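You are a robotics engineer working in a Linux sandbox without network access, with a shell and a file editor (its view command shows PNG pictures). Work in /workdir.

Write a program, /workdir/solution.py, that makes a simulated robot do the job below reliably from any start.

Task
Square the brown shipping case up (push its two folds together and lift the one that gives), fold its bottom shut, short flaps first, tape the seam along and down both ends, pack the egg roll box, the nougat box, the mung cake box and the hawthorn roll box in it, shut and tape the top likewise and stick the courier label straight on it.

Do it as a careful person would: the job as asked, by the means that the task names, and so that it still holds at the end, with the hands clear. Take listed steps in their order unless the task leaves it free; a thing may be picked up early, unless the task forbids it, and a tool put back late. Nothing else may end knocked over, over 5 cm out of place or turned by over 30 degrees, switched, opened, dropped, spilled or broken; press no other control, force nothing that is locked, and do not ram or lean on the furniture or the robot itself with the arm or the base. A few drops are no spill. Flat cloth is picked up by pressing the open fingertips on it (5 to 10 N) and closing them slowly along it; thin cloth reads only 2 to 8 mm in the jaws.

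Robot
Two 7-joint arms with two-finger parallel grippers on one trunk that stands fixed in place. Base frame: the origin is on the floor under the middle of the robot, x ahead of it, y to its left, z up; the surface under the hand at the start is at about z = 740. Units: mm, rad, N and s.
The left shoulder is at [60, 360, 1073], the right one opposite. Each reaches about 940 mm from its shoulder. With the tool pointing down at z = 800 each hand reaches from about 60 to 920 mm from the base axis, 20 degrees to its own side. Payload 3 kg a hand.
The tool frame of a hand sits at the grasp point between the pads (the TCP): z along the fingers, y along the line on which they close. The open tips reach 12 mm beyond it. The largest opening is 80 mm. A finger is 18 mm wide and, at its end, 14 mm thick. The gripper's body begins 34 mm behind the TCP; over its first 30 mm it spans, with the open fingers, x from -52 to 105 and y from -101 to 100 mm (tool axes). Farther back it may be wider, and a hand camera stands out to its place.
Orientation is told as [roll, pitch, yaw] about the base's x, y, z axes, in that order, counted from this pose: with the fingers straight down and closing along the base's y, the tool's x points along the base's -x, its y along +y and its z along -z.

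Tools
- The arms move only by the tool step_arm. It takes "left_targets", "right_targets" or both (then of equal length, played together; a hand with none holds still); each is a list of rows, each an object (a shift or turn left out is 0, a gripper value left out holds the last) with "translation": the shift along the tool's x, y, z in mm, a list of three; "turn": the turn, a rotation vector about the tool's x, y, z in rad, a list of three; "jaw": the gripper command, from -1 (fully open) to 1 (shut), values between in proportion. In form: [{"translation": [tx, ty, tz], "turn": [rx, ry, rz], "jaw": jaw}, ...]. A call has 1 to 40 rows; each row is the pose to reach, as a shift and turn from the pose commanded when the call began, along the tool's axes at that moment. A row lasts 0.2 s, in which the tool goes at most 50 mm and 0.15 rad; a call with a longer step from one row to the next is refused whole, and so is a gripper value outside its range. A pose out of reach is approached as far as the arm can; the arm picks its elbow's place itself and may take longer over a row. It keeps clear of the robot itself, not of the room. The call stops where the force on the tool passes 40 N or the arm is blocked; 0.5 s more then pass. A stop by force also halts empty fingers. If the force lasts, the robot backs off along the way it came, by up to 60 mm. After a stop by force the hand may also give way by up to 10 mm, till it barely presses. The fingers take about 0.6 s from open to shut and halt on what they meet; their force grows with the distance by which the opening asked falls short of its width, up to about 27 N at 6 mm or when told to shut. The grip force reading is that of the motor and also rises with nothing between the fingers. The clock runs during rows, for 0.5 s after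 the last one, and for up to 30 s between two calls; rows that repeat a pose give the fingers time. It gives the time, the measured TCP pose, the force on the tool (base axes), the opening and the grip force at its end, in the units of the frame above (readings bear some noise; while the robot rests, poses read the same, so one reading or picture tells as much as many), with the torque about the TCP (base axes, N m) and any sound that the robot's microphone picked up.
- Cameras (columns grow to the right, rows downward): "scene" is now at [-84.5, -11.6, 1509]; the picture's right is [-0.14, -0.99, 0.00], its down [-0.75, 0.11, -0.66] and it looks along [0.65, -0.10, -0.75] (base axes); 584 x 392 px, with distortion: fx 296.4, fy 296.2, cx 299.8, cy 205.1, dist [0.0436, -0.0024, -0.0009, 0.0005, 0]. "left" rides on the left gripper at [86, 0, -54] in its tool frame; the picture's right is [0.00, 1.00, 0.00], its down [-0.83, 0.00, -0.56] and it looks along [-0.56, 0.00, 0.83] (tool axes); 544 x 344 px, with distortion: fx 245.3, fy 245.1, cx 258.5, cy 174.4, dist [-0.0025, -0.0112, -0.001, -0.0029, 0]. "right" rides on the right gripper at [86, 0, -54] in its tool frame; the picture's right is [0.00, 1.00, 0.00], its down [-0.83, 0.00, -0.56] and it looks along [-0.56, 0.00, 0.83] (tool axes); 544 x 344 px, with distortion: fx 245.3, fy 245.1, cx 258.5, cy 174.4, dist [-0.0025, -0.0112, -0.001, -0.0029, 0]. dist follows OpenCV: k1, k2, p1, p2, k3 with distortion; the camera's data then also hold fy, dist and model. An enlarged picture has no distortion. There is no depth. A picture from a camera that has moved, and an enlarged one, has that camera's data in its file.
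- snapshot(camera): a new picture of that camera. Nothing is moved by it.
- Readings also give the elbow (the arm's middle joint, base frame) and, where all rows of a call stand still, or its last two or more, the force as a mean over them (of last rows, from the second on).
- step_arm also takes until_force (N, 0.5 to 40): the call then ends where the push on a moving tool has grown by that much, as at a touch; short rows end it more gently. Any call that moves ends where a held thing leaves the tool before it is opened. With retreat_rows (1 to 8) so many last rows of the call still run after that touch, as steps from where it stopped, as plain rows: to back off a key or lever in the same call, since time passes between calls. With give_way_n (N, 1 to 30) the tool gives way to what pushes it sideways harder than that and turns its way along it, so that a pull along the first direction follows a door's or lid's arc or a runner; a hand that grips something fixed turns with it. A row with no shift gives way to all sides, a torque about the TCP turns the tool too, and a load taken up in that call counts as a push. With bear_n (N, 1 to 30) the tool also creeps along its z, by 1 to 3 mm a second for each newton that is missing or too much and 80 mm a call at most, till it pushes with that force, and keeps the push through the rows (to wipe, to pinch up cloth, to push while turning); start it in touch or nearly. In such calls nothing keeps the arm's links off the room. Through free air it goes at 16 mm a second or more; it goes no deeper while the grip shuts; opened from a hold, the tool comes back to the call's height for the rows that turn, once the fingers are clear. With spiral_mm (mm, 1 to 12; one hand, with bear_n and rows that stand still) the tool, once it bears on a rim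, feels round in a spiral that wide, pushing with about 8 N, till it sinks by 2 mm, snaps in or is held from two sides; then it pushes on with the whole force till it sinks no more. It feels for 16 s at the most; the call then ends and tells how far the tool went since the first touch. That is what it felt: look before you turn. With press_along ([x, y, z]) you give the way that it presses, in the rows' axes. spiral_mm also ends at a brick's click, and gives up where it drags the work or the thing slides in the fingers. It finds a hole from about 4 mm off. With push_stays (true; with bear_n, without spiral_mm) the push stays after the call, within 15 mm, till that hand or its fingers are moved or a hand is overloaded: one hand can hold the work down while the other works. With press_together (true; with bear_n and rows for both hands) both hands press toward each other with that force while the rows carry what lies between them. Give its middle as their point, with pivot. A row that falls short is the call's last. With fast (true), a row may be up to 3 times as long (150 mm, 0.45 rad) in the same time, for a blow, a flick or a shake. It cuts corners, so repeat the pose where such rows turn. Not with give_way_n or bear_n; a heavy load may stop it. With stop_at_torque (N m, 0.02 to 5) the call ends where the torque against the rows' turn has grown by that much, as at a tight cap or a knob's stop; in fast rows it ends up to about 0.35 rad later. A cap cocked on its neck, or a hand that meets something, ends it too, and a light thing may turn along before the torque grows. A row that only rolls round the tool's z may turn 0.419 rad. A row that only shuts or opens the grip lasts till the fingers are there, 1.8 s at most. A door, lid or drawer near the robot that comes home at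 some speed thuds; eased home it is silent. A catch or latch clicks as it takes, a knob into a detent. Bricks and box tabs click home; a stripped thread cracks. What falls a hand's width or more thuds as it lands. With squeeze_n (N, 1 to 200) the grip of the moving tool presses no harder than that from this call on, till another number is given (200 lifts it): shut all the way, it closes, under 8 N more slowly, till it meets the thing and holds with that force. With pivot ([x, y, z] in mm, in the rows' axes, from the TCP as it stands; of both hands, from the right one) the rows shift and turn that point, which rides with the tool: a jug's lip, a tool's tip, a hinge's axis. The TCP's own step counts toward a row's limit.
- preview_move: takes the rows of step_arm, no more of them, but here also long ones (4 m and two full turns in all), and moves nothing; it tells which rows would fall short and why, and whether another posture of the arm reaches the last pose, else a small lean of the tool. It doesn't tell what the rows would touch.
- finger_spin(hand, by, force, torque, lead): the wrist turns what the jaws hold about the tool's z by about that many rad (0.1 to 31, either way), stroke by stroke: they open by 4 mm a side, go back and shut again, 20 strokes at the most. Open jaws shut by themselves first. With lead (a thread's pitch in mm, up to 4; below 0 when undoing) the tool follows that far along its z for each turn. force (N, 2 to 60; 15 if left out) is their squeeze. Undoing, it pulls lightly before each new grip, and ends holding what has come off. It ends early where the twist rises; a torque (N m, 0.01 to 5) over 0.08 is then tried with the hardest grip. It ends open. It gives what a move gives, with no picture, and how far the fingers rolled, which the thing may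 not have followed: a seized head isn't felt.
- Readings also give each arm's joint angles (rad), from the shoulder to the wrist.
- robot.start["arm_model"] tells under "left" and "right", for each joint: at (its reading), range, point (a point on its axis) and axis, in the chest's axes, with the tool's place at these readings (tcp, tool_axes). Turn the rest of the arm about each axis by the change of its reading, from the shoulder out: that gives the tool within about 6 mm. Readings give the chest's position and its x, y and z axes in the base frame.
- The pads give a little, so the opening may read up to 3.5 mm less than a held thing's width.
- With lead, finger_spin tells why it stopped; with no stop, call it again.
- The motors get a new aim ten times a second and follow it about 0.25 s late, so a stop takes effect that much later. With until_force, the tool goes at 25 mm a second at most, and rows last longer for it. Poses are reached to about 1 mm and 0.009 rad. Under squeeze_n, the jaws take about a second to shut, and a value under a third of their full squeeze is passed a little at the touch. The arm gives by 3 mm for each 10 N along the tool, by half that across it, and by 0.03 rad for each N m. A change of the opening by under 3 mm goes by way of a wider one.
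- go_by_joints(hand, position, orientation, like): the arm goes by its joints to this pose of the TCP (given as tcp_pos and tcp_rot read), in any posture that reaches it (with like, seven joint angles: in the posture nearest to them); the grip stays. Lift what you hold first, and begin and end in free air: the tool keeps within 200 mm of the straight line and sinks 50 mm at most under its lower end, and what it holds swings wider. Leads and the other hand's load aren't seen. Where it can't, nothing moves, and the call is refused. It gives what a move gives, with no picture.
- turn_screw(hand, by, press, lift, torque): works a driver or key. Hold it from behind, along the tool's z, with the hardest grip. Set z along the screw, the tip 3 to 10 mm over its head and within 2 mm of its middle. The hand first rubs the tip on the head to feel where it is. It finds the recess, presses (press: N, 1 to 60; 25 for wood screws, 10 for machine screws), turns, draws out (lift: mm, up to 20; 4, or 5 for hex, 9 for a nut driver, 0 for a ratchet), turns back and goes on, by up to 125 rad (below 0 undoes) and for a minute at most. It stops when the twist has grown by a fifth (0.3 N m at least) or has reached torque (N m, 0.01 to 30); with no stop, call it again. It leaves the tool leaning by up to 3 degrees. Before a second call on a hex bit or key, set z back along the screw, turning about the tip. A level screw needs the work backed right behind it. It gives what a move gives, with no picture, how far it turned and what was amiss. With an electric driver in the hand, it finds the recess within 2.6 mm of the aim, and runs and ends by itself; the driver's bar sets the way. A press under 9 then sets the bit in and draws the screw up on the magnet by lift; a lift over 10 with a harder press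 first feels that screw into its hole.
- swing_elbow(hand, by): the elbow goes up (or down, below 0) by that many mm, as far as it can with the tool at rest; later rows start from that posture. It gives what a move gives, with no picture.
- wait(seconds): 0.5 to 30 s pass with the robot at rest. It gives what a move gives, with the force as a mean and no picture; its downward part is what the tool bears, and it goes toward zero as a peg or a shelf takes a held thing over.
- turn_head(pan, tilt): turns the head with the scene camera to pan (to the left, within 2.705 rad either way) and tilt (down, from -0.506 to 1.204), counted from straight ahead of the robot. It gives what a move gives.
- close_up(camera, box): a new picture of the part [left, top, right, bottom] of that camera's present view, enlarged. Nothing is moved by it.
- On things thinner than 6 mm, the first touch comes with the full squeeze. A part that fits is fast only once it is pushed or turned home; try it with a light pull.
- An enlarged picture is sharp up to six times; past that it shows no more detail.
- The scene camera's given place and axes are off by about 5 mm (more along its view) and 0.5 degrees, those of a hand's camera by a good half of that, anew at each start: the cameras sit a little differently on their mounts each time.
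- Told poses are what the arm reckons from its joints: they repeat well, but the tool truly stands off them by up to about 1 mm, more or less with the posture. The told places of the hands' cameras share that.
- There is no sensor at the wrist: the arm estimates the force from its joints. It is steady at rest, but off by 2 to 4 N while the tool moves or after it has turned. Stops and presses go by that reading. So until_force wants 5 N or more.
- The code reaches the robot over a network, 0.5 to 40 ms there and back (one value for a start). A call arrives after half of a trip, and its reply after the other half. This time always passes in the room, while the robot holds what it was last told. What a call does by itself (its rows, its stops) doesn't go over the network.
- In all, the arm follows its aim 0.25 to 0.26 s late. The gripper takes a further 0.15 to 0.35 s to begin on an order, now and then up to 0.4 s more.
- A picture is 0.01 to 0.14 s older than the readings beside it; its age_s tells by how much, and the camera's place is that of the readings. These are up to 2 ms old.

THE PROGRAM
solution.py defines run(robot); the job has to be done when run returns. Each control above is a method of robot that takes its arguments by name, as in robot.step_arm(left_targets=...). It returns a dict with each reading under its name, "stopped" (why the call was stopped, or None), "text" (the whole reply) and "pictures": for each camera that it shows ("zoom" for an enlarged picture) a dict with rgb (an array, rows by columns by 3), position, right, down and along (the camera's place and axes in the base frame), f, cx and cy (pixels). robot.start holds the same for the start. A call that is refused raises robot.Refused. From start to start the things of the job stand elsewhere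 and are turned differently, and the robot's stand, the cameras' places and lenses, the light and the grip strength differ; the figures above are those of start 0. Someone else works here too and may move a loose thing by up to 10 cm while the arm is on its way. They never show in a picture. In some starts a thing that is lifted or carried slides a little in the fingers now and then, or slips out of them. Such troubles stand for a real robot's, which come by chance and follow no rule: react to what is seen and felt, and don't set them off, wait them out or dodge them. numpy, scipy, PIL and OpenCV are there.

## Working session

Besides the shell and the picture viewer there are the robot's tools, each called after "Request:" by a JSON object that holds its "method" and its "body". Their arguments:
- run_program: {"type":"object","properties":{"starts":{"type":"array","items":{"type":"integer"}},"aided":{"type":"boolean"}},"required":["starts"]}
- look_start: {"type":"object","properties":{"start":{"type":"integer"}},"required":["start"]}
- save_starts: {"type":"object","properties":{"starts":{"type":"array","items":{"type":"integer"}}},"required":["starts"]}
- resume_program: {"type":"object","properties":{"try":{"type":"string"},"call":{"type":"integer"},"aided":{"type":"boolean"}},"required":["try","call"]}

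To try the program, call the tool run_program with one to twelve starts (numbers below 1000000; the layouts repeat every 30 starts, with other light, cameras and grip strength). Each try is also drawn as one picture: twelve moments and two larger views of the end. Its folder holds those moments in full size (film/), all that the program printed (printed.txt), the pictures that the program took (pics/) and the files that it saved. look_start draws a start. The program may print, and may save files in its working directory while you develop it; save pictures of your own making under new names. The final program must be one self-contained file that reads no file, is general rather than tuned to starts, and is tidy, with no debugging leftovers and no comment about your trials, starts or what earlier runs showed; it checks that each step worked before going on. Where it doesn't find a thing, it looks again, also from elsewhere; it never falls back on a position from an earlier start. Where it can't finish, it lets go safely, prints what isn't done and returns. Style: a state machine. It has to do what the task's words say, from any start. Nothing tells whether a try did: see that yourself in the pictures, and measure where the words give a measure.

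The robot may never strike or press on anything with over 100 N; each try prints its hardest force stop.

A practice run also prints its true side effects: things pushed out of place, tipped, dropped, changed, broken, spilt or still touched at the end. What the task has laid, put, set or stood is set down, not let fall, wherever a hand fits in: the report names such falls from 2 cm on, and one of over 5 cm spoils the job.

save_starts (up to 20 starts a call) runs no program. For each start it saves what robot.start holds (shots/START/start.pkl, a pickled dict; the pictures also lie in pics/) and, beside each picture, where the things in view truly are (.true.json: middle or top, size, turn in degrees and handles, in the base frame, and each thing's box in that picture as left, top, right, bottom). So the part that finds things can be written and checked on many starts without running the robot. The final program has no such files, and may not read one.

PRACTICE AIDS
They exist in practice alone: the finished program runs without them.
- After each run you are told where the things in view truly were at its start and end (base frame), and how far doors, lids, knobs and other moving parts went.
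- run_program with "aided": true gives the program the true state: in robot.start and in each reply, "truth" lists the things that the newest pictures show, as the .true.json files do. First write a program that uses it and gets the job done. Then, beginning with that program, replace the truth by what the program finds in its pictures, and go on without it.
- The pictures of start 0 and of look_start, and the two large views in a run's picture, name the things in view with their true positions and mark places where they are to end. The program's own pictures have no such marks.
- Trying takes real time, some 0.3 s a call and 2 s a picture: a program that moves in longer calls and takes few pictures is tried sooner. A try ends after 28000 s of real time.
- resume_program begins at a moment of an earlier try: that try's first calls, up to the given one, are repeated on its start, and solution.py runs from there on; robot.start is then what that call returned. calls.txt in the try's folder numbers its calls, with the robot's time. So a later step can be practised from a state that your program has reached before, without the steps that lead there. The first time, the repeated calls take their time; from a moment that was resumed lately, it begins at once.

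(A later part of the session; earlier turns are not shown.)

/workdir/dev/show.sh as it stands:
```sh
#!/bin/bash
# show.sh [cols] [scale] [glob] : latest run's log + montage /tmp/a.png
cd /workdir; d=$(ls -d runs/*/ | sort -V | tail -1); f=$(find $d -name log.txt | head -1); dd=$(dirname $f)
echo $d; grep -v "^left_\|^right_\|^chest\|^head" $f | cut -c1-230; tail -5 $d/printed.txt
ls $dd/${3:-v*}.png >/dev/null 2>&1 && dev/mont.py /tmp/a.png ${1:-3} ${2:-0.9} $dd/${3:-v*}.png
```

```bash
cd /workdir && cat src/e_job.py dev/harness.py dev/b.sh dev/l.sh dev/s.sh
```

```text
# ---------------------------------------------------------------- the job

class Job:
    """The state machine. Each state does one step and returns the name of the next one."""

    def __init__(self, arms, eyes):
        self.arms = arms
        self.eyes = eyes
        self.gun_home = None
        self.gun = None
        self.case = None

    def begin(self):
        self.arms.rest(*HANDS)
        return "clear_gun"

    # ------------------------------------------------------------ the gun

    def clear_gun(self):
        """Lays the gun aside, where the hands will not meet it."""
        self.gun = self.eyes.gun(None)
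        self.pick_gun(20)
        self.gun_home = self.gun
        self.arms.move(right=gun_grip(GUN_SPOT, 20), step=15)
        self.put_gun(GUN_SPOT)
        return "lay_out"

    def pick_gun(self, lift):
        arms = self.arms
        arms.travel(right=[gun_grip(self.gun, 220) + (60,), gun_grip(self.gun, 130)])
        self.gun = self.eyes.gun(self.gun)
        arms.travel(right=gun_grip(self.gun, 60))
        arms.move(right=gun_grip(self.gun), step=15, hold=1)
        if not 18 < arms.grip("right", 0) < 26:
            raise Setback("the gun's handle is not in the fingers")
        arms.move(right=[gun_grip(self.gun, 20), gun_grip(self.gun, lift)], step=20)

    def put_gun(self, place):
        arms = self.arms
        arms.move(right=gun_grip(place, 20), step=30)
        arms.move(right=gun_grip(place), step=4, hold=2)
        arms.grip("right", 60)
        self.gun = place
        arms.move(right=gun_grip(place, 150))
        arms.rest("right")

    # ------------------------------------------------------------ squaring

    def lay_out(self):
        """Slides the flat case to the middle of the table."""
        arms = self.arms

        def over(place, height):
            return place.point(height=height), tool_axes(-UP, -place.across), 80

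        for _ in range(4):
            blank = self.eyes.blank()
            if blank.is_at(BLANK_SPOT, 12, 3):
                self.case = blank
                return "square"
            arms.travel(right=[over(blank, 220), over(blank, 36)], hold=2)
            if not arms.move(right=over(blank, 16), step=2, feel=6):
                raise Setback("the fingers did not meet the flat case")
            height = arms.aim["right"][0][2] - TABLE - 3
            arms.move(right=over(blank, height), step=2, hold=1)
            # Card turns under the fingers only while it slides, so the hand stirs as it turns.
            twist = BLANK_SPOT.angle - blank.angle
            loops = int(abs(twist) / 10 + 0.8)
            way = [Place(blank.middle + (BLANK_SPOT.middle - blank.middle) * k + 14 * (heading(360 * loops * k) - heading(0)),
                         blank.angle + twist * k) for k in np.linspace(0, 1, 8 * loops + 2)]
            arms.move(right=[over(place, height) for place in way], step=14, hold=2)
            arms.move(right=over(BLANK_SPOT, 120), step=20)
            arms.rest("right")
        raise Setback("the flat case does not stay where it is put")

    def square(self):
        """Pushes the two folds together, lifts the right one and bends the case past square so that it stays."""
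        arms, case = self.arms, self.case
        right, away = case.along, case.across
        left_fold, hinge = case.point(-185), case.point(35)

        def spoke(angle):
            return right * cos(angle) + UP * sin(angle)

        def stop(angle, squeeze):
            tilt = np.interp(angle, [24, 45], [4, 21])
            axes = tool_axes(leaning(-right, tilt), right)
            height = 18 * sin(tilt) + np.interp(angle, [12, 24, 45], [2.4, 3.4, 4.0])
            return left_fold + (squeeze + np.interp(angle, [20, 45], [0, 3])) * right + height * UP - axes @ [8, 0, 12], axes

        def brace(angle, press, shift):
            axes = tool_axes(leaning(-right, np.interp(angle, [20, 90], [6, 58])), right)
            wall = left_fold + CARD * UP + 22 * spoke(angle) + (CARD - press) * spoke(angle + 90)
            return wall + shift * right - axes @ [8, 0, 12], axes

        def lift(angle, squeeze):
            axes = tool_axes(leaning(right, -5), -right)
            fold = hinge + CARD * UP + 150 * spoke(angle) + CARD * spoke(angle - 90)
            return fold - squeeze * right - axes @ [8, 0, np.interp(angle, [2, 30], [9, 4])], axes

        def cradle(angle, squeeze, lower, shift):
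            axes = tool_axes(-spoke(83), -away)
            fold = hinge + CARD * UP + 150 * spoke(angle) + (shift + np.interp(angle, [0, 90, 180], [0, CARD, 0])) * right
            p = fold - (squeeze + 0.5) * right - (4.7 + lower) * UP - axes @ [0, -40, 12]
            upright = tool_axes(-spoke(np.interp(angle, [100, 125], [83, 91])), -away)
            return p + (axes - upright) @ [0, 47, 12], upright

        def squeezing(steps, **pace):
            arms.move(left=[stop(a, s) for a, s in steps], right=[lift(a, s) for a, s in steps], hold=2, **pace)

        beside = {"left": stop(2, -10), "right": lift(2, -10)}
        arms.travel(**{hand: [(p + 200 * UP, axes, 40), (p + 60 * UP, axes)] for hand, (p, axes) in beside.items()})
        arms.move(**beside, step=20, hold=2)
        squeezing([(2, 3), (2, 8), (4, 8), (6, 8), (8, 8), (11, 8)], step=3)
        squeezing([(15, 5), (20, 3), (25, 2), (30, 1)], step=5)
        gave = (arms.force("right") - arms.force("left")) @ right / 2 < 16
        if not gave:
            squeezing([(20, 1), (10, 3), (2, 2), (2, -10)], step=5)
            raise Setback("the fold did not give")
        squeezing([(35, 1), (40, 1), (45, 1)], step=5)
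        back = [(40, 1), (30, 0), (20, 0), (15, -4), (15, -15)]
        arms.move(left=[stop(a, 0) for a, _ in back], right=[lift(a, s) for a, s in back], step=8, hold=2)

        def shift(angle):
            return np.interp(angle, [20, 85], [0, 60])

        # The inner finger presses the top wall down a little, which brings the fold to the outer finger's pad.
        p, axes = cradle(9, -12, 5, 0)
        arms.move(right=[arms.shifted("right", 60 * UP, 80), (p + 70 * UP, axes), (p + 25 * UP, axes)],
                  left=[arms.shifted("left", 25 * UP - 4 * right), brace(9, -20, 0), brace(9, -10, 0)])
        arms.move(right=(p, axes), left=brace(9, 2.5, 0), step=6, hold=1)
        steps = [(9, 3), (14, 4), (20, 3)] + [(a, 1) for a in range(25, 91, 5)]
        arms.move(left=[brace(a, 3, shift(a) + np.interp(a, [9, 20, 60], [0, 2, 0])) for a, s in steps],
                  right=[cradle(a, s, np.interp(a, [65, 85], [5, 7]), shift(a)) for a, s in steps],
                  step=6, twist=3.5, hold=2)
        arms.move(left=[arms.shifted("left", -d * right + z * UP) for d, z in ((4, 0), (8, 0), (14, 0), (30, 8), (70, 150))], step=20)
        arms.move(right=[cradle(a, 0, 7 if a <= 120 else 5, 60) for a in (*range(95, 131, 5), 133)],
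                  step=6, twist=3.5, hold=2)
        arms.move(right=[cradle(a, 0, np.interp(a, [100, 160], [-4, 4]), 60) for a in range(130, 99, -5)],
                  step=6, twist=3.5, hold=2)
        arms.move(right=[arms.shifted("right", 30 * right + 30 * UP), arms.shifted("right", 100 * right + 60 * UP)], step=10)
        arms.rest(*HANDS)
        return "stand"

    # ------------------------------------------------------------ turning the case

    def stand(self):
        """Takes the lying case between both hands and stands it bottom up."""
        arms = self.arms
        tube = self.eyes.tube()
        start = tube.point(75 * cos(tube.opening), 0, 78)
        high, end = CASE_SPOT.point(height=170), CASE_SPOT.point(height=126)

        def poses(middle, roll, half=108):
            angle = tube.angle + (CASE_SPOT.angle - tube.angle) * roll / 90
            grip = turn(heading(angle), -roll) @ (35 * UP - 28 * heading(angle + 90))
            return clamp_poses(middle + grip, angle, roll - 45, 22, half)

        arms.travel(**both([poses(start + 150 * UP, 0, 170), poses(start, 0, 135)]))
        arms.move(**poses(start, 0), step=5, hold=3)
        low = start + 30 * UP
        arms.move(**both([poses(low + (high - low) * min(1, roll / 45), roll) for roll in range(0, 91, 15)]),
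                  step=20, twist=6)
        arms.move(**both([poses(end + 8 * UP, 90), poses(end, 90)]), step=8, hold=2)
        arms.move(**both([poses(end, 90, 118), poses(end, 90, 140)]), step=10)
        self.leave_ends()
        return "shut_bottom"

    def leave_ends(self):
        arms = self.arms
        arms.move(left=[arms.shifted("left", 100 * UP - 30 * CASE_SPOT.along)],
                  right=[arms.shifted("right", 60 * UP + 130 * CASE_SPOT.across + 20 * CASE_SPOT.along)])
        arms.rest(*HANDS)

    def turn_over(self):
        """Turns the case from bottom up to upright."""
        arms = self.arms
        case = self.eyes.case(RIM_BOTTOM_UP, "shut")
        start, high, end = case.point(height=97), np.array([480, -160, 920.0]), CASE_SPOT.point(height=78.5)

        def poses(point, angle, roll, half=109):
            return clamp_poses(point, angle, roll, np.interp(roll, [-180, -135, -90, -45, 0], [-45, -30, 0, 20, 25]), half)

        near = poses(start, case.angle, -180, 135)
        arms.travel(left=[(near["left"][0] + 170 * UP - 40 * case.along, *near["left"][1:]), near["left"]],
                    right=[(near["right"][0] + 90 * UP + 130 * case.across + 25 * case.along, *near["right"][1:]), near["right"]])
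        arms.move(**poses(start, case.angle, -180), step=4, hold=3)
        arms.move(**both([poses(start + 30 * UP, case.angle, -180)] + [poses(high, -100, roll) for roll in range(-165, 1, 15)]
                         + [poses(end + 40 * UP, CASE_SPOT.angle, 0), poses(end + 6 * UP, CASE_SPOT.angle, 0)]),
                  step=15, twist=5.5)
        arms.move(**poses(end, CASE_SPOT.angle, 0), step=3, hold=2)
        arms.move(**both([poses(end, CASE_SPOT.angle, 0, 118), poses(end + 10 * UP, CASE_SPOT.angle, 0, 140)]), step=10)
        self.leave_ends()
        return "open_top"

    # ------------------------------------------------------------ flaps

    def spread_long_flaps(self, case, angle):
        """Bends both long flaps outward at once, so that the case is not pushed away."""
        arms = self.arms
        arms.travel(**{hand: [(case.point(0, SIDE[hand] * 170, case.rim + 190), *spread_long(case, hand, 0)[1:]),
                              spread_long(case, hand, 0, 10, 70)] for hand in HANDS})
        arms.move(**{hand: [spread_long(case, hand, 0, 10)] + [spread_long(case, hand, -a) for a in np.linspace(0, angle, 10)]
                     for hand in HANDS}, step=8, hold=2)
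        arms.move(**{hand: [spread_long(case, hand, -angle * share) for share in (0.8, 0.55, 0.35)]
                     + [spread_long(case, hand, -angle * 0.35, above=90)] for hand in HANDS}, step=15)

    def open_top(self):
        """Spreads the four top flaps, to let a hand in."""
        arms = self.arms
        case = self.eyes.case(RIM_UPRIGHT, "open")
        self.spread_long_flaps(case, 90)
        arms.travel(**{hand: [(case.point(SIDE[hand] * 100, SIDE[hand] * 110, case.rim + 150), None),
                              at_short(case, hand, 0, -1, 10, 60)] for hand in HANDS})
        arms.move(**{hand: [at_short(case, hand, 0, -1, 10)] + [at_short(case, hand, -a, -1) for a in range(0, 66, 13)]
                     for hand in HANDS}, step=8, hold=2)
        arms.move(**{hand: [at_short(case, hand, -a, -1) for a in (45, 30, 18)] + [at_short(case, hand, -18, -1, above=70)]
                     for hand in HANDS}, step=15)
        arms.move(right=arms.shifted("right", 120 * case.across + 30 * UP))
        arms.rest(*HANDS)
        return "pack"

    def shut_bottom(self):
        self.case = self.eyes.case(RIM_BOTTOM_UP, "open")
        self.spread_long_flaps(self.case, 65)
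        self.fold_flaps(self.case, 0, -34, 120)
        return "tape_bottom"

    def shut_top(self):
        self.case = self.eyes.case(RIM_UPRIGHT, "spread")
        self.fold_flaps(self.case, -32, -45, 110)
        return "tape_top"

    def fold_flaps(self, case, short_from, long_from, short_to):
        """Folds the short flaps, then the long ones, and leaves the left hand holding all of them down."""
        arms = self.arms
        arms.travel(**{hand: [(case.point(SIDE[hand] * 150, SIDE[hand] * 60, case.rim + 170), at_short(case, hand, 0, 1)[1]),
                              at_short(case, hand, short_from, 1, 14, 60)] for hand in HANDS})
        angles = np.linspace(short_from, short_to, 13)
        arms.move(**{hand: [at_short(case, hand, short_from, 1, 10)] + [at_short(case, hand, a, 1) for a in angles]
                     for hand in HANDS}, step=9, hold=2)
        arms.move(**{hand: [at_short(case, hand, a, 1) for a in (105, 90, 75, 60, 45)] + [at_short(case, hand, 45, 1, above=70)]
                     for hand in HANDS}, step=15)

        # The flaps spring back too far for one hand to span them, so the right hand brings its flap down first.
        def on_own_flap(angle, above=0.0):
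            return hold_top(case, "right", 55 * cos(angle) - SHORT_FLAP_DROP + above, HALF_LONG - 55 * sin(angle) - 14, 50, gap=0)

        def on_both_flaps(angle, above=0.0):
            return hold_top(case, "left", 60 * cos(angle) - SHORT_FLAP_DROP + above, 60 * sin(angle) - 58, -58, tilt=0)

        aside = [520, -420, 1090], tool_axes(-UP, case.across)
        arms.travel(right=[arms.shifted("right", 120 * case.across + 20 * UP), aside],
                    left=[(None, None), (case.point(-20, -130, case.rim + 150), *on_both_flaps(50)[1:])])
        arms.swing("right", aside, [-1.0, 0.5, 1.2, 2.2, -0.5, 1.2, -2.0])
        arms.travel(right=[on_own_flap(45, 90), on_own_flap(45, 15)])
        arms.move(right=[on_own_flap(angle) for angle in (45, 60, 75, 94)], step=8, hold=1)
        arms.travel(left=[on_both_flaps(45, 60), on_both_flaps(45, 12)])
        arms.move(left=[on_both_flaps(angle) for angle in (45, 60, 75, 95)], step=6, hold=2)
        arms.move(right=[arms.shifted("right", 110 * UP + 6 * case.across), fold_long(case, "right", long_from, 15, 70),
                         fold_long(case, "right", long_from, 10)], step=25)
        angles = np.linspace(long_from, 88, 12)
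        arms.move(right=[fold_long(case, "right", a) for a in angles] + [fold_long(case, "right", 90, -4)], step=8, hold=2)

        arms.move(left=[arms.shifted("left", 115 * UP - 28 * case.across, 80), fold_long(case, "left", long_from, 15, 70),
                        fold_long(case, "left", long_from, 10)], step=25)
        arms.move(left=[fold_long(case, "left", a) for a in angles], step=8)
        pivot = np.array([-2.0, -21.0])
        arms.move(left=[hold_top(case, "left", 0, *(pivot + 47 * np.array([cos(yaw), sin(yaw)])), yaw) for yaw in range(0, 27, 13)],
                  twist=4)
        arms.move(left=arms.shifted("left", -4 * UP), step=2, hold=2)
        arms.move(right=[arms.shifted("right", 30 * UP + 20 * case.across), arms.shifted("right", 120 * UP + 130 * case.across)],
< truncated lines 275-281 >
...f.tape(GUN_SPOT)
        return "turn_over"

    def tape_top(self):
        self.tape(GUN_SPOT)
        return "draw_near"

    def tape(self, gun_place):
        """Runs the gun up one end, along the seam and down the other end, and cuts the tape there."""
        arms = self.arms
        case = self.case = self.eyes.case(self.case.rim, "held")
        self.pick_gun(250)
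        level = tool_axes(-UP, -case.across)
        waiting = gun_pose(case, -165, 1100 - TABLE - case.rim - ROLLER_REACH, 0)
        halfway = [620, -300, 1080], level
        arms.travel(right=halfway)
        arms.swing("right", halfway, [-1.24, 0.87, 1.71, 1.93, -0.87, 1.44, 1.22])
        arms.travel(right=[(waiting[0], None), waiting])

        reach = ROLLER_REACH

        def run(*steps, step=5):
            """Takes the roller through places and tells the upward force and the torque on the gun at the last one."""
            arms.move(right=[gun_pose(case, *place, reach) for place in steps], step=step, twist=4.5, hold=3)
            return arms.force("right")[2], arms.torque("right") @ case.across

        run((-150, -TAPE_LEG, 0), (-136, -TAPE_LEG, 0), step=20)
        arms.sounds.clear()
        for wall in np.arange(-130, -108, 1.5):
            run((wall, -TAPE_LEG, 0))
            if "rip" in arms.sounds:
                break
        else:
            raise Setback("the tape did not take")
        edge = wall + 7
        run((wall, -2, 0), step=3)
        free, _ = run((wall, 8, 0), (wall + 3, 15, 3), (edge + 6, 18, 10), (edge + 14, 17, 10), step=4)
        for top in np.arange(15, 2, -1.0):
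            if run((edge + 14, top, 10))[0] > free + 8:
                break
        else:
            raise Setback("the roller did not meet the flaps")
        reach += top - 10
        run((-45, 10, 10))
        arms.move(left=[arms.shifted("left", 18 * UP), hold_top(case, "left", 15, 10, -62, tilt=32), hold_top(case, "left", 4, 10, -62, tilt=32)],
                  step=15)
        arms.move(left=hold_top(case, "left", -4, 10, -62, tilt=32), step=2, hold=3)
        end = edge + 223
        run((0, 10, 10))
        run((end - 5, 10, 10))
        _, free = run((end + 3, 10, 10), (end + 14, 9, 10), (end + 19, 4, 20), (end + 20, 0, 58), (end + 20, -14, 58), step=8)
        for wall in np.arange(end + 16, end - 2, -1.5):
            if run((wall, -14, 58))[1] < free - 0.45:
                break
        else:
            raise Setback("the roller did not meet the far end")
        run((wall, -TAPE_LEG, 58), step=4)
        arms.sounds.clear()
        for lean in (50, 44, 38, 32, 26):
            run((wall + 2 + max(0, 41 - lean) * 0.45, -TAPE_LEG, lean))
            if "snap" in arms.sounds:
                break
        else:
            raise Setback("the tape was not cut")
        arms.move(right=[gun_pose(case, 160, -40, lean), gun_pose(case, 170, 40, 26)],
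                  left=[arms.shifted("left", 60 * UP), arms.shifted("left", 100 * UP - 120 * case.across)], step=20)
        arms.rest("left")
        arms.travel(right=[gun_pose(case, 0, 80, 0), waiting, (None, level), halfway, gun_grip(gun_place, 250)])
        self.put_gun(gun_place)

    # ------------------------------------------------------------ packing

    def pack(self):
        arms = self.arms
        case = self.eyes.case(RIM_UPRIGHT, "spread")
        for name, (height, along, lean, beneath) in BOXES.items():
            box = self.eyes.box(name, None)

            def over(box, above):
                camera = heading(wrap(box.angle - 100, 180) + 100)
                return box.point(height=box.top - 2 + above), tool_axes(leaning(-camera, 15), camera)

            arms.travel(left=[over(box, 220) + (62,), over(box, 110)])
            box = self.eyes.box(name, box)
            arms.travel(left=over(box, 45))
            arms.move(left=over(box, 0), step=15, hold=1)
            if not 42 < arms.grip("left", 0) < 52:
                raise Setback(f"the {name} is not in the fingers")
            arms.move(left=[over(box, 20), over(box, 200)], step=25)
            tip = turn(case.across, lean)
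            axes = tip @ tool_axes(leaning(case.across, 15), -case.across)
            middle = case.point(along, 0, 10 + beneath + height / 2 * cos(lean) + 24 * abs(sin(lean)))
            p = middle + tip @ UP * (height / 2 - 2)
            arms.travel(left=(at_height(p, 990), axes))
            arms.move(left=(p + 60 * UP, axes), step=20)
            arms.move(left=(p, axes), step=6, hold=2)
            arms.grip("left", 56)
            arms.move(left=[(p + 50 * UP, axes), (at_height(p, 990), axes)], step=15)
        arms.rest("left")
        return "shut_top"

    # ------------------------------------------------------------ the label

    def draw_near(self):
        """Takes the case away from the label's feeder."""
        arms = self.arms
        case = self.eyes.case(RIM_UPRIGHT, "shut")

        def poses(place, lift, half=109):
            return clamp_poses(place.point(height=78 + lift), place.angle, 0, 25, half)

        near = poses(case, 0, 135)
        arms.move(left=[(near["left"][0] + 170 * UP - 40 * case.along, *near["left"][1:]), near["left"]],
                  right=[(near["right"][0] + 90 * UP + 130 * case.across + 25 * case.along, *near["right"][1:]), near["right"]])
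        arms.move(**poses(case, 0), step=4, hold=3)
        arms.move(**both([poses(case, 8), poses(LABEL_SPOT, 8)]), step=10, twist=3)
        arms.move(**poses(LABEL_SPOT, -1), step=3, hold=2)
        arms.move(**both([poses(LABEL_SPOT, 0, 118), poses(LABEL_SPOT, 10, 140)]), step=10)
        arms.move(left=arms.shifted("left", 150 * UP), right=arms.shifted("right", 120 * UP + 100 * LABEL_SPOT.across))
        arms.rest(*HANDS)
        return "label"

    def label(self):
        """Takes the label by its free end, lays it along the far flap and presses it on."""
        arms = self.arms
        label = self.eyes.label()
        arms.travel(right=[label_grip(label, 0, 46, -90, 8), label_grip(label, 0, 46, -15, 8)])
        arms.move(right=label_grip(label, 0, 46, 14, 5), step=6, hold=1)
        arms.move(right=[label_grip(label, bend, 46) for bend in range(0, 61, 15)]
                  + [label_grip(label, 60, gap) for gap in (38, 30, 22, 14, 7, 0)], step=4, hold=5)
        arms.move(right=[arms.shifted("right", 25 * UP), arms.shifted("right", 140 * UP)], step=8)
        case = self.eyes.case(RIM_UPRIGHT, "far")
        arms.travel(right=[label_over(case, 62, 70), label_over(case, 62, 12)])
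        arms.move(right=[label_over(case, slope, 1) for slope in (62, 52, 42, 32, 22, 12, 2)], step=4, hold=2)
        arms.grip("right", 10)
        arms.move(right=[label_over(case, 2, 2, 12), label_over(case, 2, 3, 38)], step=3)
        arms.move(right=label_over(case, 2, 60, 60), step=15)

        def dab(along, height, gap):
            return case.point(along, 38, case.rim + CARD / 2 + 12 + height), tool_axes(-UP, case.along), gap

        arms.travel(right=dab(-30, 40, 0))
        for gap, places in ((0, (-30, 0, 30)), (24, (35, 22, 7, -7, -22, -35))):
            arms.move(right=dab(places[0], 10, gap), step=15, hold=4)
            arms.move(right=[dab(along, height, gap) for along in places for height in (10, 2, -4, -4, -4, 10)], step=15)
        arms.move(right=dab(0, 80, 24))
        arms.rest("right")
        return "return_gun"

    def return_gun(self):
        self.pick_gun(20)
        self.arms.move(right=gun_grip(self.gun_home, 20), step=15)
        self.put_gun(self.gun_home)
        return None


# ======================= dev harness
from PIL import Image
np.set_printoptions(precision=1,suppress=True,linewidth=200)
_log=open('log.txt','w')
def log(*a): print(*a,file=_log,flush=True)
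import traceback,sys
class Tap:
    """counts and logs calls"""
    def __init__(s,robot,base): s.r=robot; s.n=base; s.start=robot.start; s.Refused=robot.Refused; s.T={}; s.k=0
    def __getattr__(s,name):
        def f(**kw):
            r=getattr(s.r,name)(**kw); s.n+=1
            fr=[x for x in traceback.extract_stack() if x.name not in('f','call','_play','move','travel','swing','grip','run','<module>','squeezing')][-1]
            if 'left_tcp_pos' in r:
                hs=[h for h in HANDS if h+'_targets' in kw or kw.get('hand')==h]
                t=' '.join(f"{h[0].upper()}{np.array(r[h+'_tcp_pos'])} F{np.array(r.get(h+'_mean force') or r[h+'_force']).round()} g{r[h+'_finger_gap']:.0f} q{np.array(r[h+'_joint angles'])}" for h in hs)
                if 'tape' in fr.name: t+=f" Tb{np.array(r['right_torque'])@CASE_SPOT.across*1000:.0f} g{r['right_finger_gap']}"
                x=r.get('heard') or ''
                if r['stopped']: x+=' STOP '+r['stopped'][:100]
                if 'out of reach' in r['text']: x+=' REACH '+[l for l in r['text'].split('\n') if 'out of reach' in l][0][:170]
                log(f"{s.n} {fr.name}",' '.join(t.split()),x)
            if 'truth' in r and 'pictures' in r and r['pictures']:
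                s.now={t['name'].replace('brown shipping ',''):t for t in r['truth']}; s.T.update(s.now)
            return r
        return f
    def shot(s,tag,cam='scene',box=None):
        if cam=='scene' and box is None: box=s.box([490,-200,830],300)
        r=s.snapshot(camera=cam) if box in(None,0) else s.close_up(camera=cam,box=box)
        s.k+=1; pc=next(iter(r['pictures'].values())); Image.fromarray(pc['rgb'][::-1,::-1] if pc['down'][2]>.6 else pc['rgb']).save(f'v{s.k:02d}_{tag}_{s.n}.png')
        T=getattr(s,'now',{}); c=T.get('case',{})
        sh=lambda n:''.join(w[0] if w not in('back','bottom') else {'back':'b','bottom':'B'}[w] for w in n.split()[1:])
        log(f'{s.n} SHOT {tag}',c.get('centre'),c.get('yaw'),c.get('tilt'),' '.join(f"{sh(n)}={t['now']:.0f}" for n,t in sorted(T.items()) if 'now' in t))
        return T
    def box(s,p,w):
        if 'cam' not in s.__dict__: s.cam=s.snapshot(camera='scene')['pictures']['scene']
        c=s.cam; d=np.array(p)-c['position']; u=c['cx']+c['f']*(d@c['right'])/(d@c['along']); v=c['cy']+c['f']*(d@c['down'])/(d@c['along'])
        return [max(0,int(u-w/2)),max(0,int(v-w/3)),min(583,int(u+w/2)),min(391,int(v+w/3))]
import pickle
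class TrueEyes:
    def __init__(s,tap,arms): s.t=tap; s.arms=arms
    def snap(s,cam,kind):
        r=s.t.snapshot(camera=cam); s.t.k+=1
        pickle.dump({'pic':r['pictures'][cam],'truth':r['truth'],'cam':cam,'reading':{k:v for k,v in s.arms.reading.items() if k not in('pictures',)}},open(f'd{s.t.n:03d}_{kind}_{cam}.pkl','wb'))
        T=s.t.now; c=T.get('case',{})
        sh=lambda n:''.join(w[0] if w not in('back','bottom') else {'back':'b','bottom':'B'}[w] for w in n.split()[1:])
        if kind not in('gun','box','all','label'): log(f'{s.t.n} SEE {kind}',c.get('centre'),c.get('yaw'),c.get('tilt'),' '.join(f"{sh(n)}={t['now']:.0f}" for n,t in sorted(T.items()) if 'now' in t))
        return T
    def view(s,hand,target,bear,dist,height,kind):
        s.arms.travel(**{hand:(at_height(target,TABLE+height-54)-(dist-86)*heading(bear),tool_axes(-UP,-heading(bear)),80)})
        T=s.snap(hand,kind); return T
    def gun(s,near):
        T=s.snap('right','gun')
        t=T.get('red tape gun') or s.snap('scene','all').get('red tape gun')
        if t is None: log('NO GUN'); return near or Place([520,-500],-10)
        p=Place(t['centre'],t['yaw']); p=Place(p.point(37.8,5.6),t['yaw']); log('gun',p.middle,p.angle,t['tilt']); return p
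    def blank(s):
        T=s.snap('scene','blank'); t=T.get('case') or s.t.T.get('case')
        T=s.view('right',Place(t['centre'],t['yaw']).point(73.5) if t else [490,-220],0,170,360,'blank'); t=T.get('case') or t
        return Place(Place(t['centre'],t['yaw']).point(73.5),t['yaw'])
    def tube(s):
        s.snap('scene','tube'); s.view('right',[470,-280],0,170,400,'tube'); s.arms.rest('right')
        T=s.t.T; t=T['case']; return Place(t['centre'],t['yaw'],opening=180-T['case back wall']['now'] if 'case back wall' in T else T['case left wall']['now'])
    def case(s,rim,kind):
        s.snap('scene',kind)
        if kind!='far':
            s.view('right',CASE_SPOT.middle,*((85,270,rim+240) if kind=='held' else (75,190,rim+280)),kind); s.arms.rest('right')
        T=s.t.T; t=T['case']; sh=next((s.t.now[n]['now'] for n in('case left wall','case right wall') if n in s.t.now),87.5)
        p=Place(t['centre'],t['yaw']); sg=1 if rim>150 else -1
        p=Place(p.point(75*cos(sh),sg*76.75),t['yaw'],rim=rim); log('case',p.middle,p.angle); return p
    def box(s,name,near):
        T=s.snap('left','box') if near else s.snap('scene','all')
        if name not in T and not near: s.snap('left','box')
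        t=s.t.T[name]; log(name,t['centre'],t['yaw'],t['tilt'],name in s.t.now); return Place(t['centre'],t['yaw'],top=t['foot_top_z'][1]-TABLE)
    def label(s):
        s.snap('scene','label'); t=s.t.T['courier label']
        s.view('right',t['centre'],t['yaw']+90,130,290,'label'); t=s.t.T['courier label']; log('label',t); return Place(t['centre'],t['yaw']+90)
def run(robot):
    tap=Tap(robot,BASE)
    if 'left_tcp_pos' not in robot.start: tap.start=tap.wait(seconds=.5)
    arms=Arms(tap); job=Job(arms,TrueEyes(tap,arms)); job.gun=GUN_SPOT; job.tap=tap; state=FIRST
    setup(job)
    try:
        while state and state!=LAST:
            log('==',state,'from call',tap.n); state=getattr(job,state)()
        log('== end at call',tap.n)
    except Exception: log(traceback.format_exc())
    tap.shot('end'); log(tap.T.get('courier label'))
def setup(job): pass
def probe(job,tag,**paths):
    """preview a move; log the first complaint"""
    a=job.arms; kw={}
    for h,path in paths.items():
        o,own=a.aim[h]
        kw[h+'_targets']=[{'translation':(own.T@(p[0]-o)).tolist(),'turn':Rotation.from_matrix(own.T@p[1]).as_rotvec().tolist()} for p in path]
    r=job.tap.preview_move(**kw); log('PROBE',tag,' '.join(r['text'].split())[:260])
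#!/bin/bash
# b.sh FIRST LAST BASE [extra.py] : dev build
cd /workdir; cat src/*.py dev/harness.py $4 > solution.py; echo "FIRST,LAST,BASE='$1','$2',$3" >> solution.py; python3 -m py_compile solution.py && rm -rf __pycache__
#!/bin/bash
# compact log of the latest run
cd /workdir; dev/show.sh ${1:-3} ${2:-0.9} $3 | sed 's/ q\[[^]]*\]//g; s/\.[0-9]\?\([] ]\)/\1/g; s/\[ /[/g; s/stopped in row/row/; s/the force on the tool//' | cut -c1-150 | grep -v " rest \|^  *[~^]*$\|^    [a-z^~]\|^  File.*\(_play\|in move\|in run\)"; date +%T
#!/bin/bash
# s.sh N [tail] : short log of the N latest runs
cd /workdir; for d in $(ls -d runs/*/ | sort -V | tail -${1:-1}); do echo "#### $d"; cat $d/log.txt | sed 's/ q\[[^]]*\]//g; s/\.[0-9]\?\([] ,]\)/\1/g; s/\[ /[/g' | awk -v n=${2:-6} '{l[NR]=$0} /^==|STOP|REACH|SEE|^gun|^case|box|^label|Setback|Error|^[!#]/{k[NR]=1} /^Traceback/{for(i=NR-n;i<NR;i++)k[i]=1} END{for(i=1;i<=NR;i++) if(k[i]) print substr(l[i],1,170)}'; tail -3 $d/printed.txt; done; date +%T
```

```bash
cd /workdir && sed -n 268,286p src/e_job.py; cat dev/clear.py
```

```text
                        fold_long(case, "left", long_from, 10)], step=25)
        arms.move(left=[fold_long(case, "left", a) for a in angles], step=8)
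        pivot = np.array([-2.0, -21.0])
        arms.move(left=[hold_top(case, "left", 0, *(pivot + 47 * np.array([cos(yaw), sin(yaw)])), yaw) for yaw in range(0, 27, 13)],
                  twist=4)
        arms.move(left=arms.shifted("left", -4 * UP), step=2, hold=2)
        arms.move(right=[arms.shifted("right", 30 * UP + 20 * case.across), arms.shifted("right", 120 * UP + 130 * case.across)],
                  step=20)
        arms.rest("right")

    # ------------------------------------------------------------ taping

    def tape_bottom(self):
        self.tape(GUN_SPOT)
        return "turn_over"

    def tape_top(self):
        self.tape(GUN_SPOT)
        return "draw_near"
import glob,json,traceback,collections
exec(''.join(open(f).read() for f in sorted(glob.glob('src/*.py'))))
def boxpts(lo,hi,n=4): return np.array(np.meshgrid(*[np.linspace(a,b,max(2,int((b-a)/18)+2)) for a,b in zip(lo,hi)])).reshape(3,-1).T
th=np.linspace(0,6.28,16)
HAND=np.vstack([boxpts((-22,-101,-98),(22,101,-34)),boxpts((-52,-18,-78),(-29,18,-42)),boxpts((76,-11,-80),(112,11,-47)),boxpts((-9,-54,-34),(9,54,12))]+[np.c_[50*np.cos(th),50*np.sin(th),z+0*th] for z in(-108,-150,-200,-250)]+[[[60,60,-110],[60,60,-140]]])
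# gun in tool axes: x=-(u+75), y=v+25.5 (sign checked by gun_grip)
g=np.vstack([np.c_[55*np.cos(th),55*np.sin(th),h+0*th] for h in(0,58)]+[boxpts((93,-73,0),(118,-30,58)),boxpts((-189,-36,14),(-60,-14,44))])
G0=Place([0,0],0); p0,R0=gun_grip(G0); GUN=(g+[0,0,TABLE]-p0)@R0
L=[]
for s in range(20):
    T={}
    for f in glob.glob(f'shots/{s}/pics/*.true.json'):
        for t in json.load(open(f))['things']: T[t['name']]=t
    o=[]; t=T['courier label']; lab=Place(t['centre'],t['yaw']+90)
    o+=[('feeder',lab.point(38,0,37.5),lab.angle,(59,60,37.5)),('label',lab.point(0,0,75),lab.angle,(45,30,.5))]
    o+=[('box',np.array(t['centre']),t['yaw'],(46,24,19)) for n,t in T.items() if n.endswith('box')]
    if 'green order tray' in T: t=T['green order tray']; o.append(('tray',np.array(t['centre']),t['yaw'],(90,120,7)))
    L.append(o)
L.append([('leaflet',np.array([815,-410,873]),0,(45,290,133))])
def dist(P,o):
    d=np.abs((P-o[1])@turn(UP,o[2]))-o[3]; return (np.linalg.norm(np.maximum(d,0),axis=1)+np.minimum(d.max(1),0)).min()
res=collections.defaultdict(lambda:(1e9,))
def note(state,what,P):
    for s,o in enumerate(L):
        for x in o:
            if x[0]=='box' and state in('pack','shut_top','tape_top','draw_near','label','return_gun'): continue
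            if np.linalg.norm(P.mean(0)-x[1])>600: continue
            d=dist(P,x); k=(state,what,x[0])
            if d<res[k][0]: res[k]=(d,s,P.mean(0).round())
class R:
    start={**{h+'_tcp_pos':Arms.REST[h][0] for h in HANDS},**{h+'_tcp_rot':[0,0,0] for h in HANDS},**{h+'_joint angles':[0]*7 for h in HANDS}}
class Fake(Arms):
    gun=False; n=0
    def swing(s,h,pose,q): s.aim[h]=np.array(pose[0],float),pose[1]
    def _play(s,rows,feel):
        for h,r in rows.items():
            for p,A,_ in r:
                note(STATE,h,p+HAND@A.T)
                if h=='right' and s.gun: note(STATE,'gun',p+GUN@A.T)
            s.aim[h]=r[-1][:2]
        if STATE in('stand','turn_over') and len(rows)==2:
            for (pl,Al,_),(pr,Ar,_) in zip(rows['left'],rows['right']):
                if np.linalg.norm(pl-pr)>262 or np.linalg.norm(pl-pr)<200: continue
                a=unit(pr-pl); c=unit(Al[:,0]-a*(Al[:,0]@a)); m=(pl+pr)/2+(Al@[8,0,12]+Ar@[8,0,12])/2-8*c
                if STATE=='turn_over': u=c; B=boxpts((-114,-79,-78),(114,79,98))
                else: u=turn(a,45)@c; B=boxpts((-114,-79-35,-125-28),(114,79-35,125-28))
                note(STATE,'case',m+B@np.c_[a,np.cross(u,a),u].T)
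        s.sounds+=['rip','snap']; s.n+=1; return bool(feel)
    def grip(s,h,gap): s.gun=h=='right' and gap==0 and STATE!='label'; return 22 if h=='right' else 48
    def force(s,h): return np.array([0,0,s.n*3.])
    def torque(s,h): return -CASE_SPOT.across*s.n*.1
class Ey:
    def gun(s,n): return GUN_SPOT
    def blank(s): return BLANK_SPOT
    def tube(s): return Place(BLANK_SPOT.point(-15),-90,opening=78)
    def case(s,rim,kind): p=LABEL_SPOT if kind=='far' else CASE_SPOT; return Place(p.middle,p.angle,rim=rim)
    def box(s,n,near): return Place([560,200],0,top=44)
    def label(s): return Place([900,100],0)
job=Job(Fake(R),Ey()); STATE='begin'
while STATE:
    try: STATE=getattr(job,STATE)()
    except Exception: print(STATE); traceback.print_exc(); break
for k,v in res.items():
    if v[0]<22: print(k,'%.0f'%v[0],v[1:])
```

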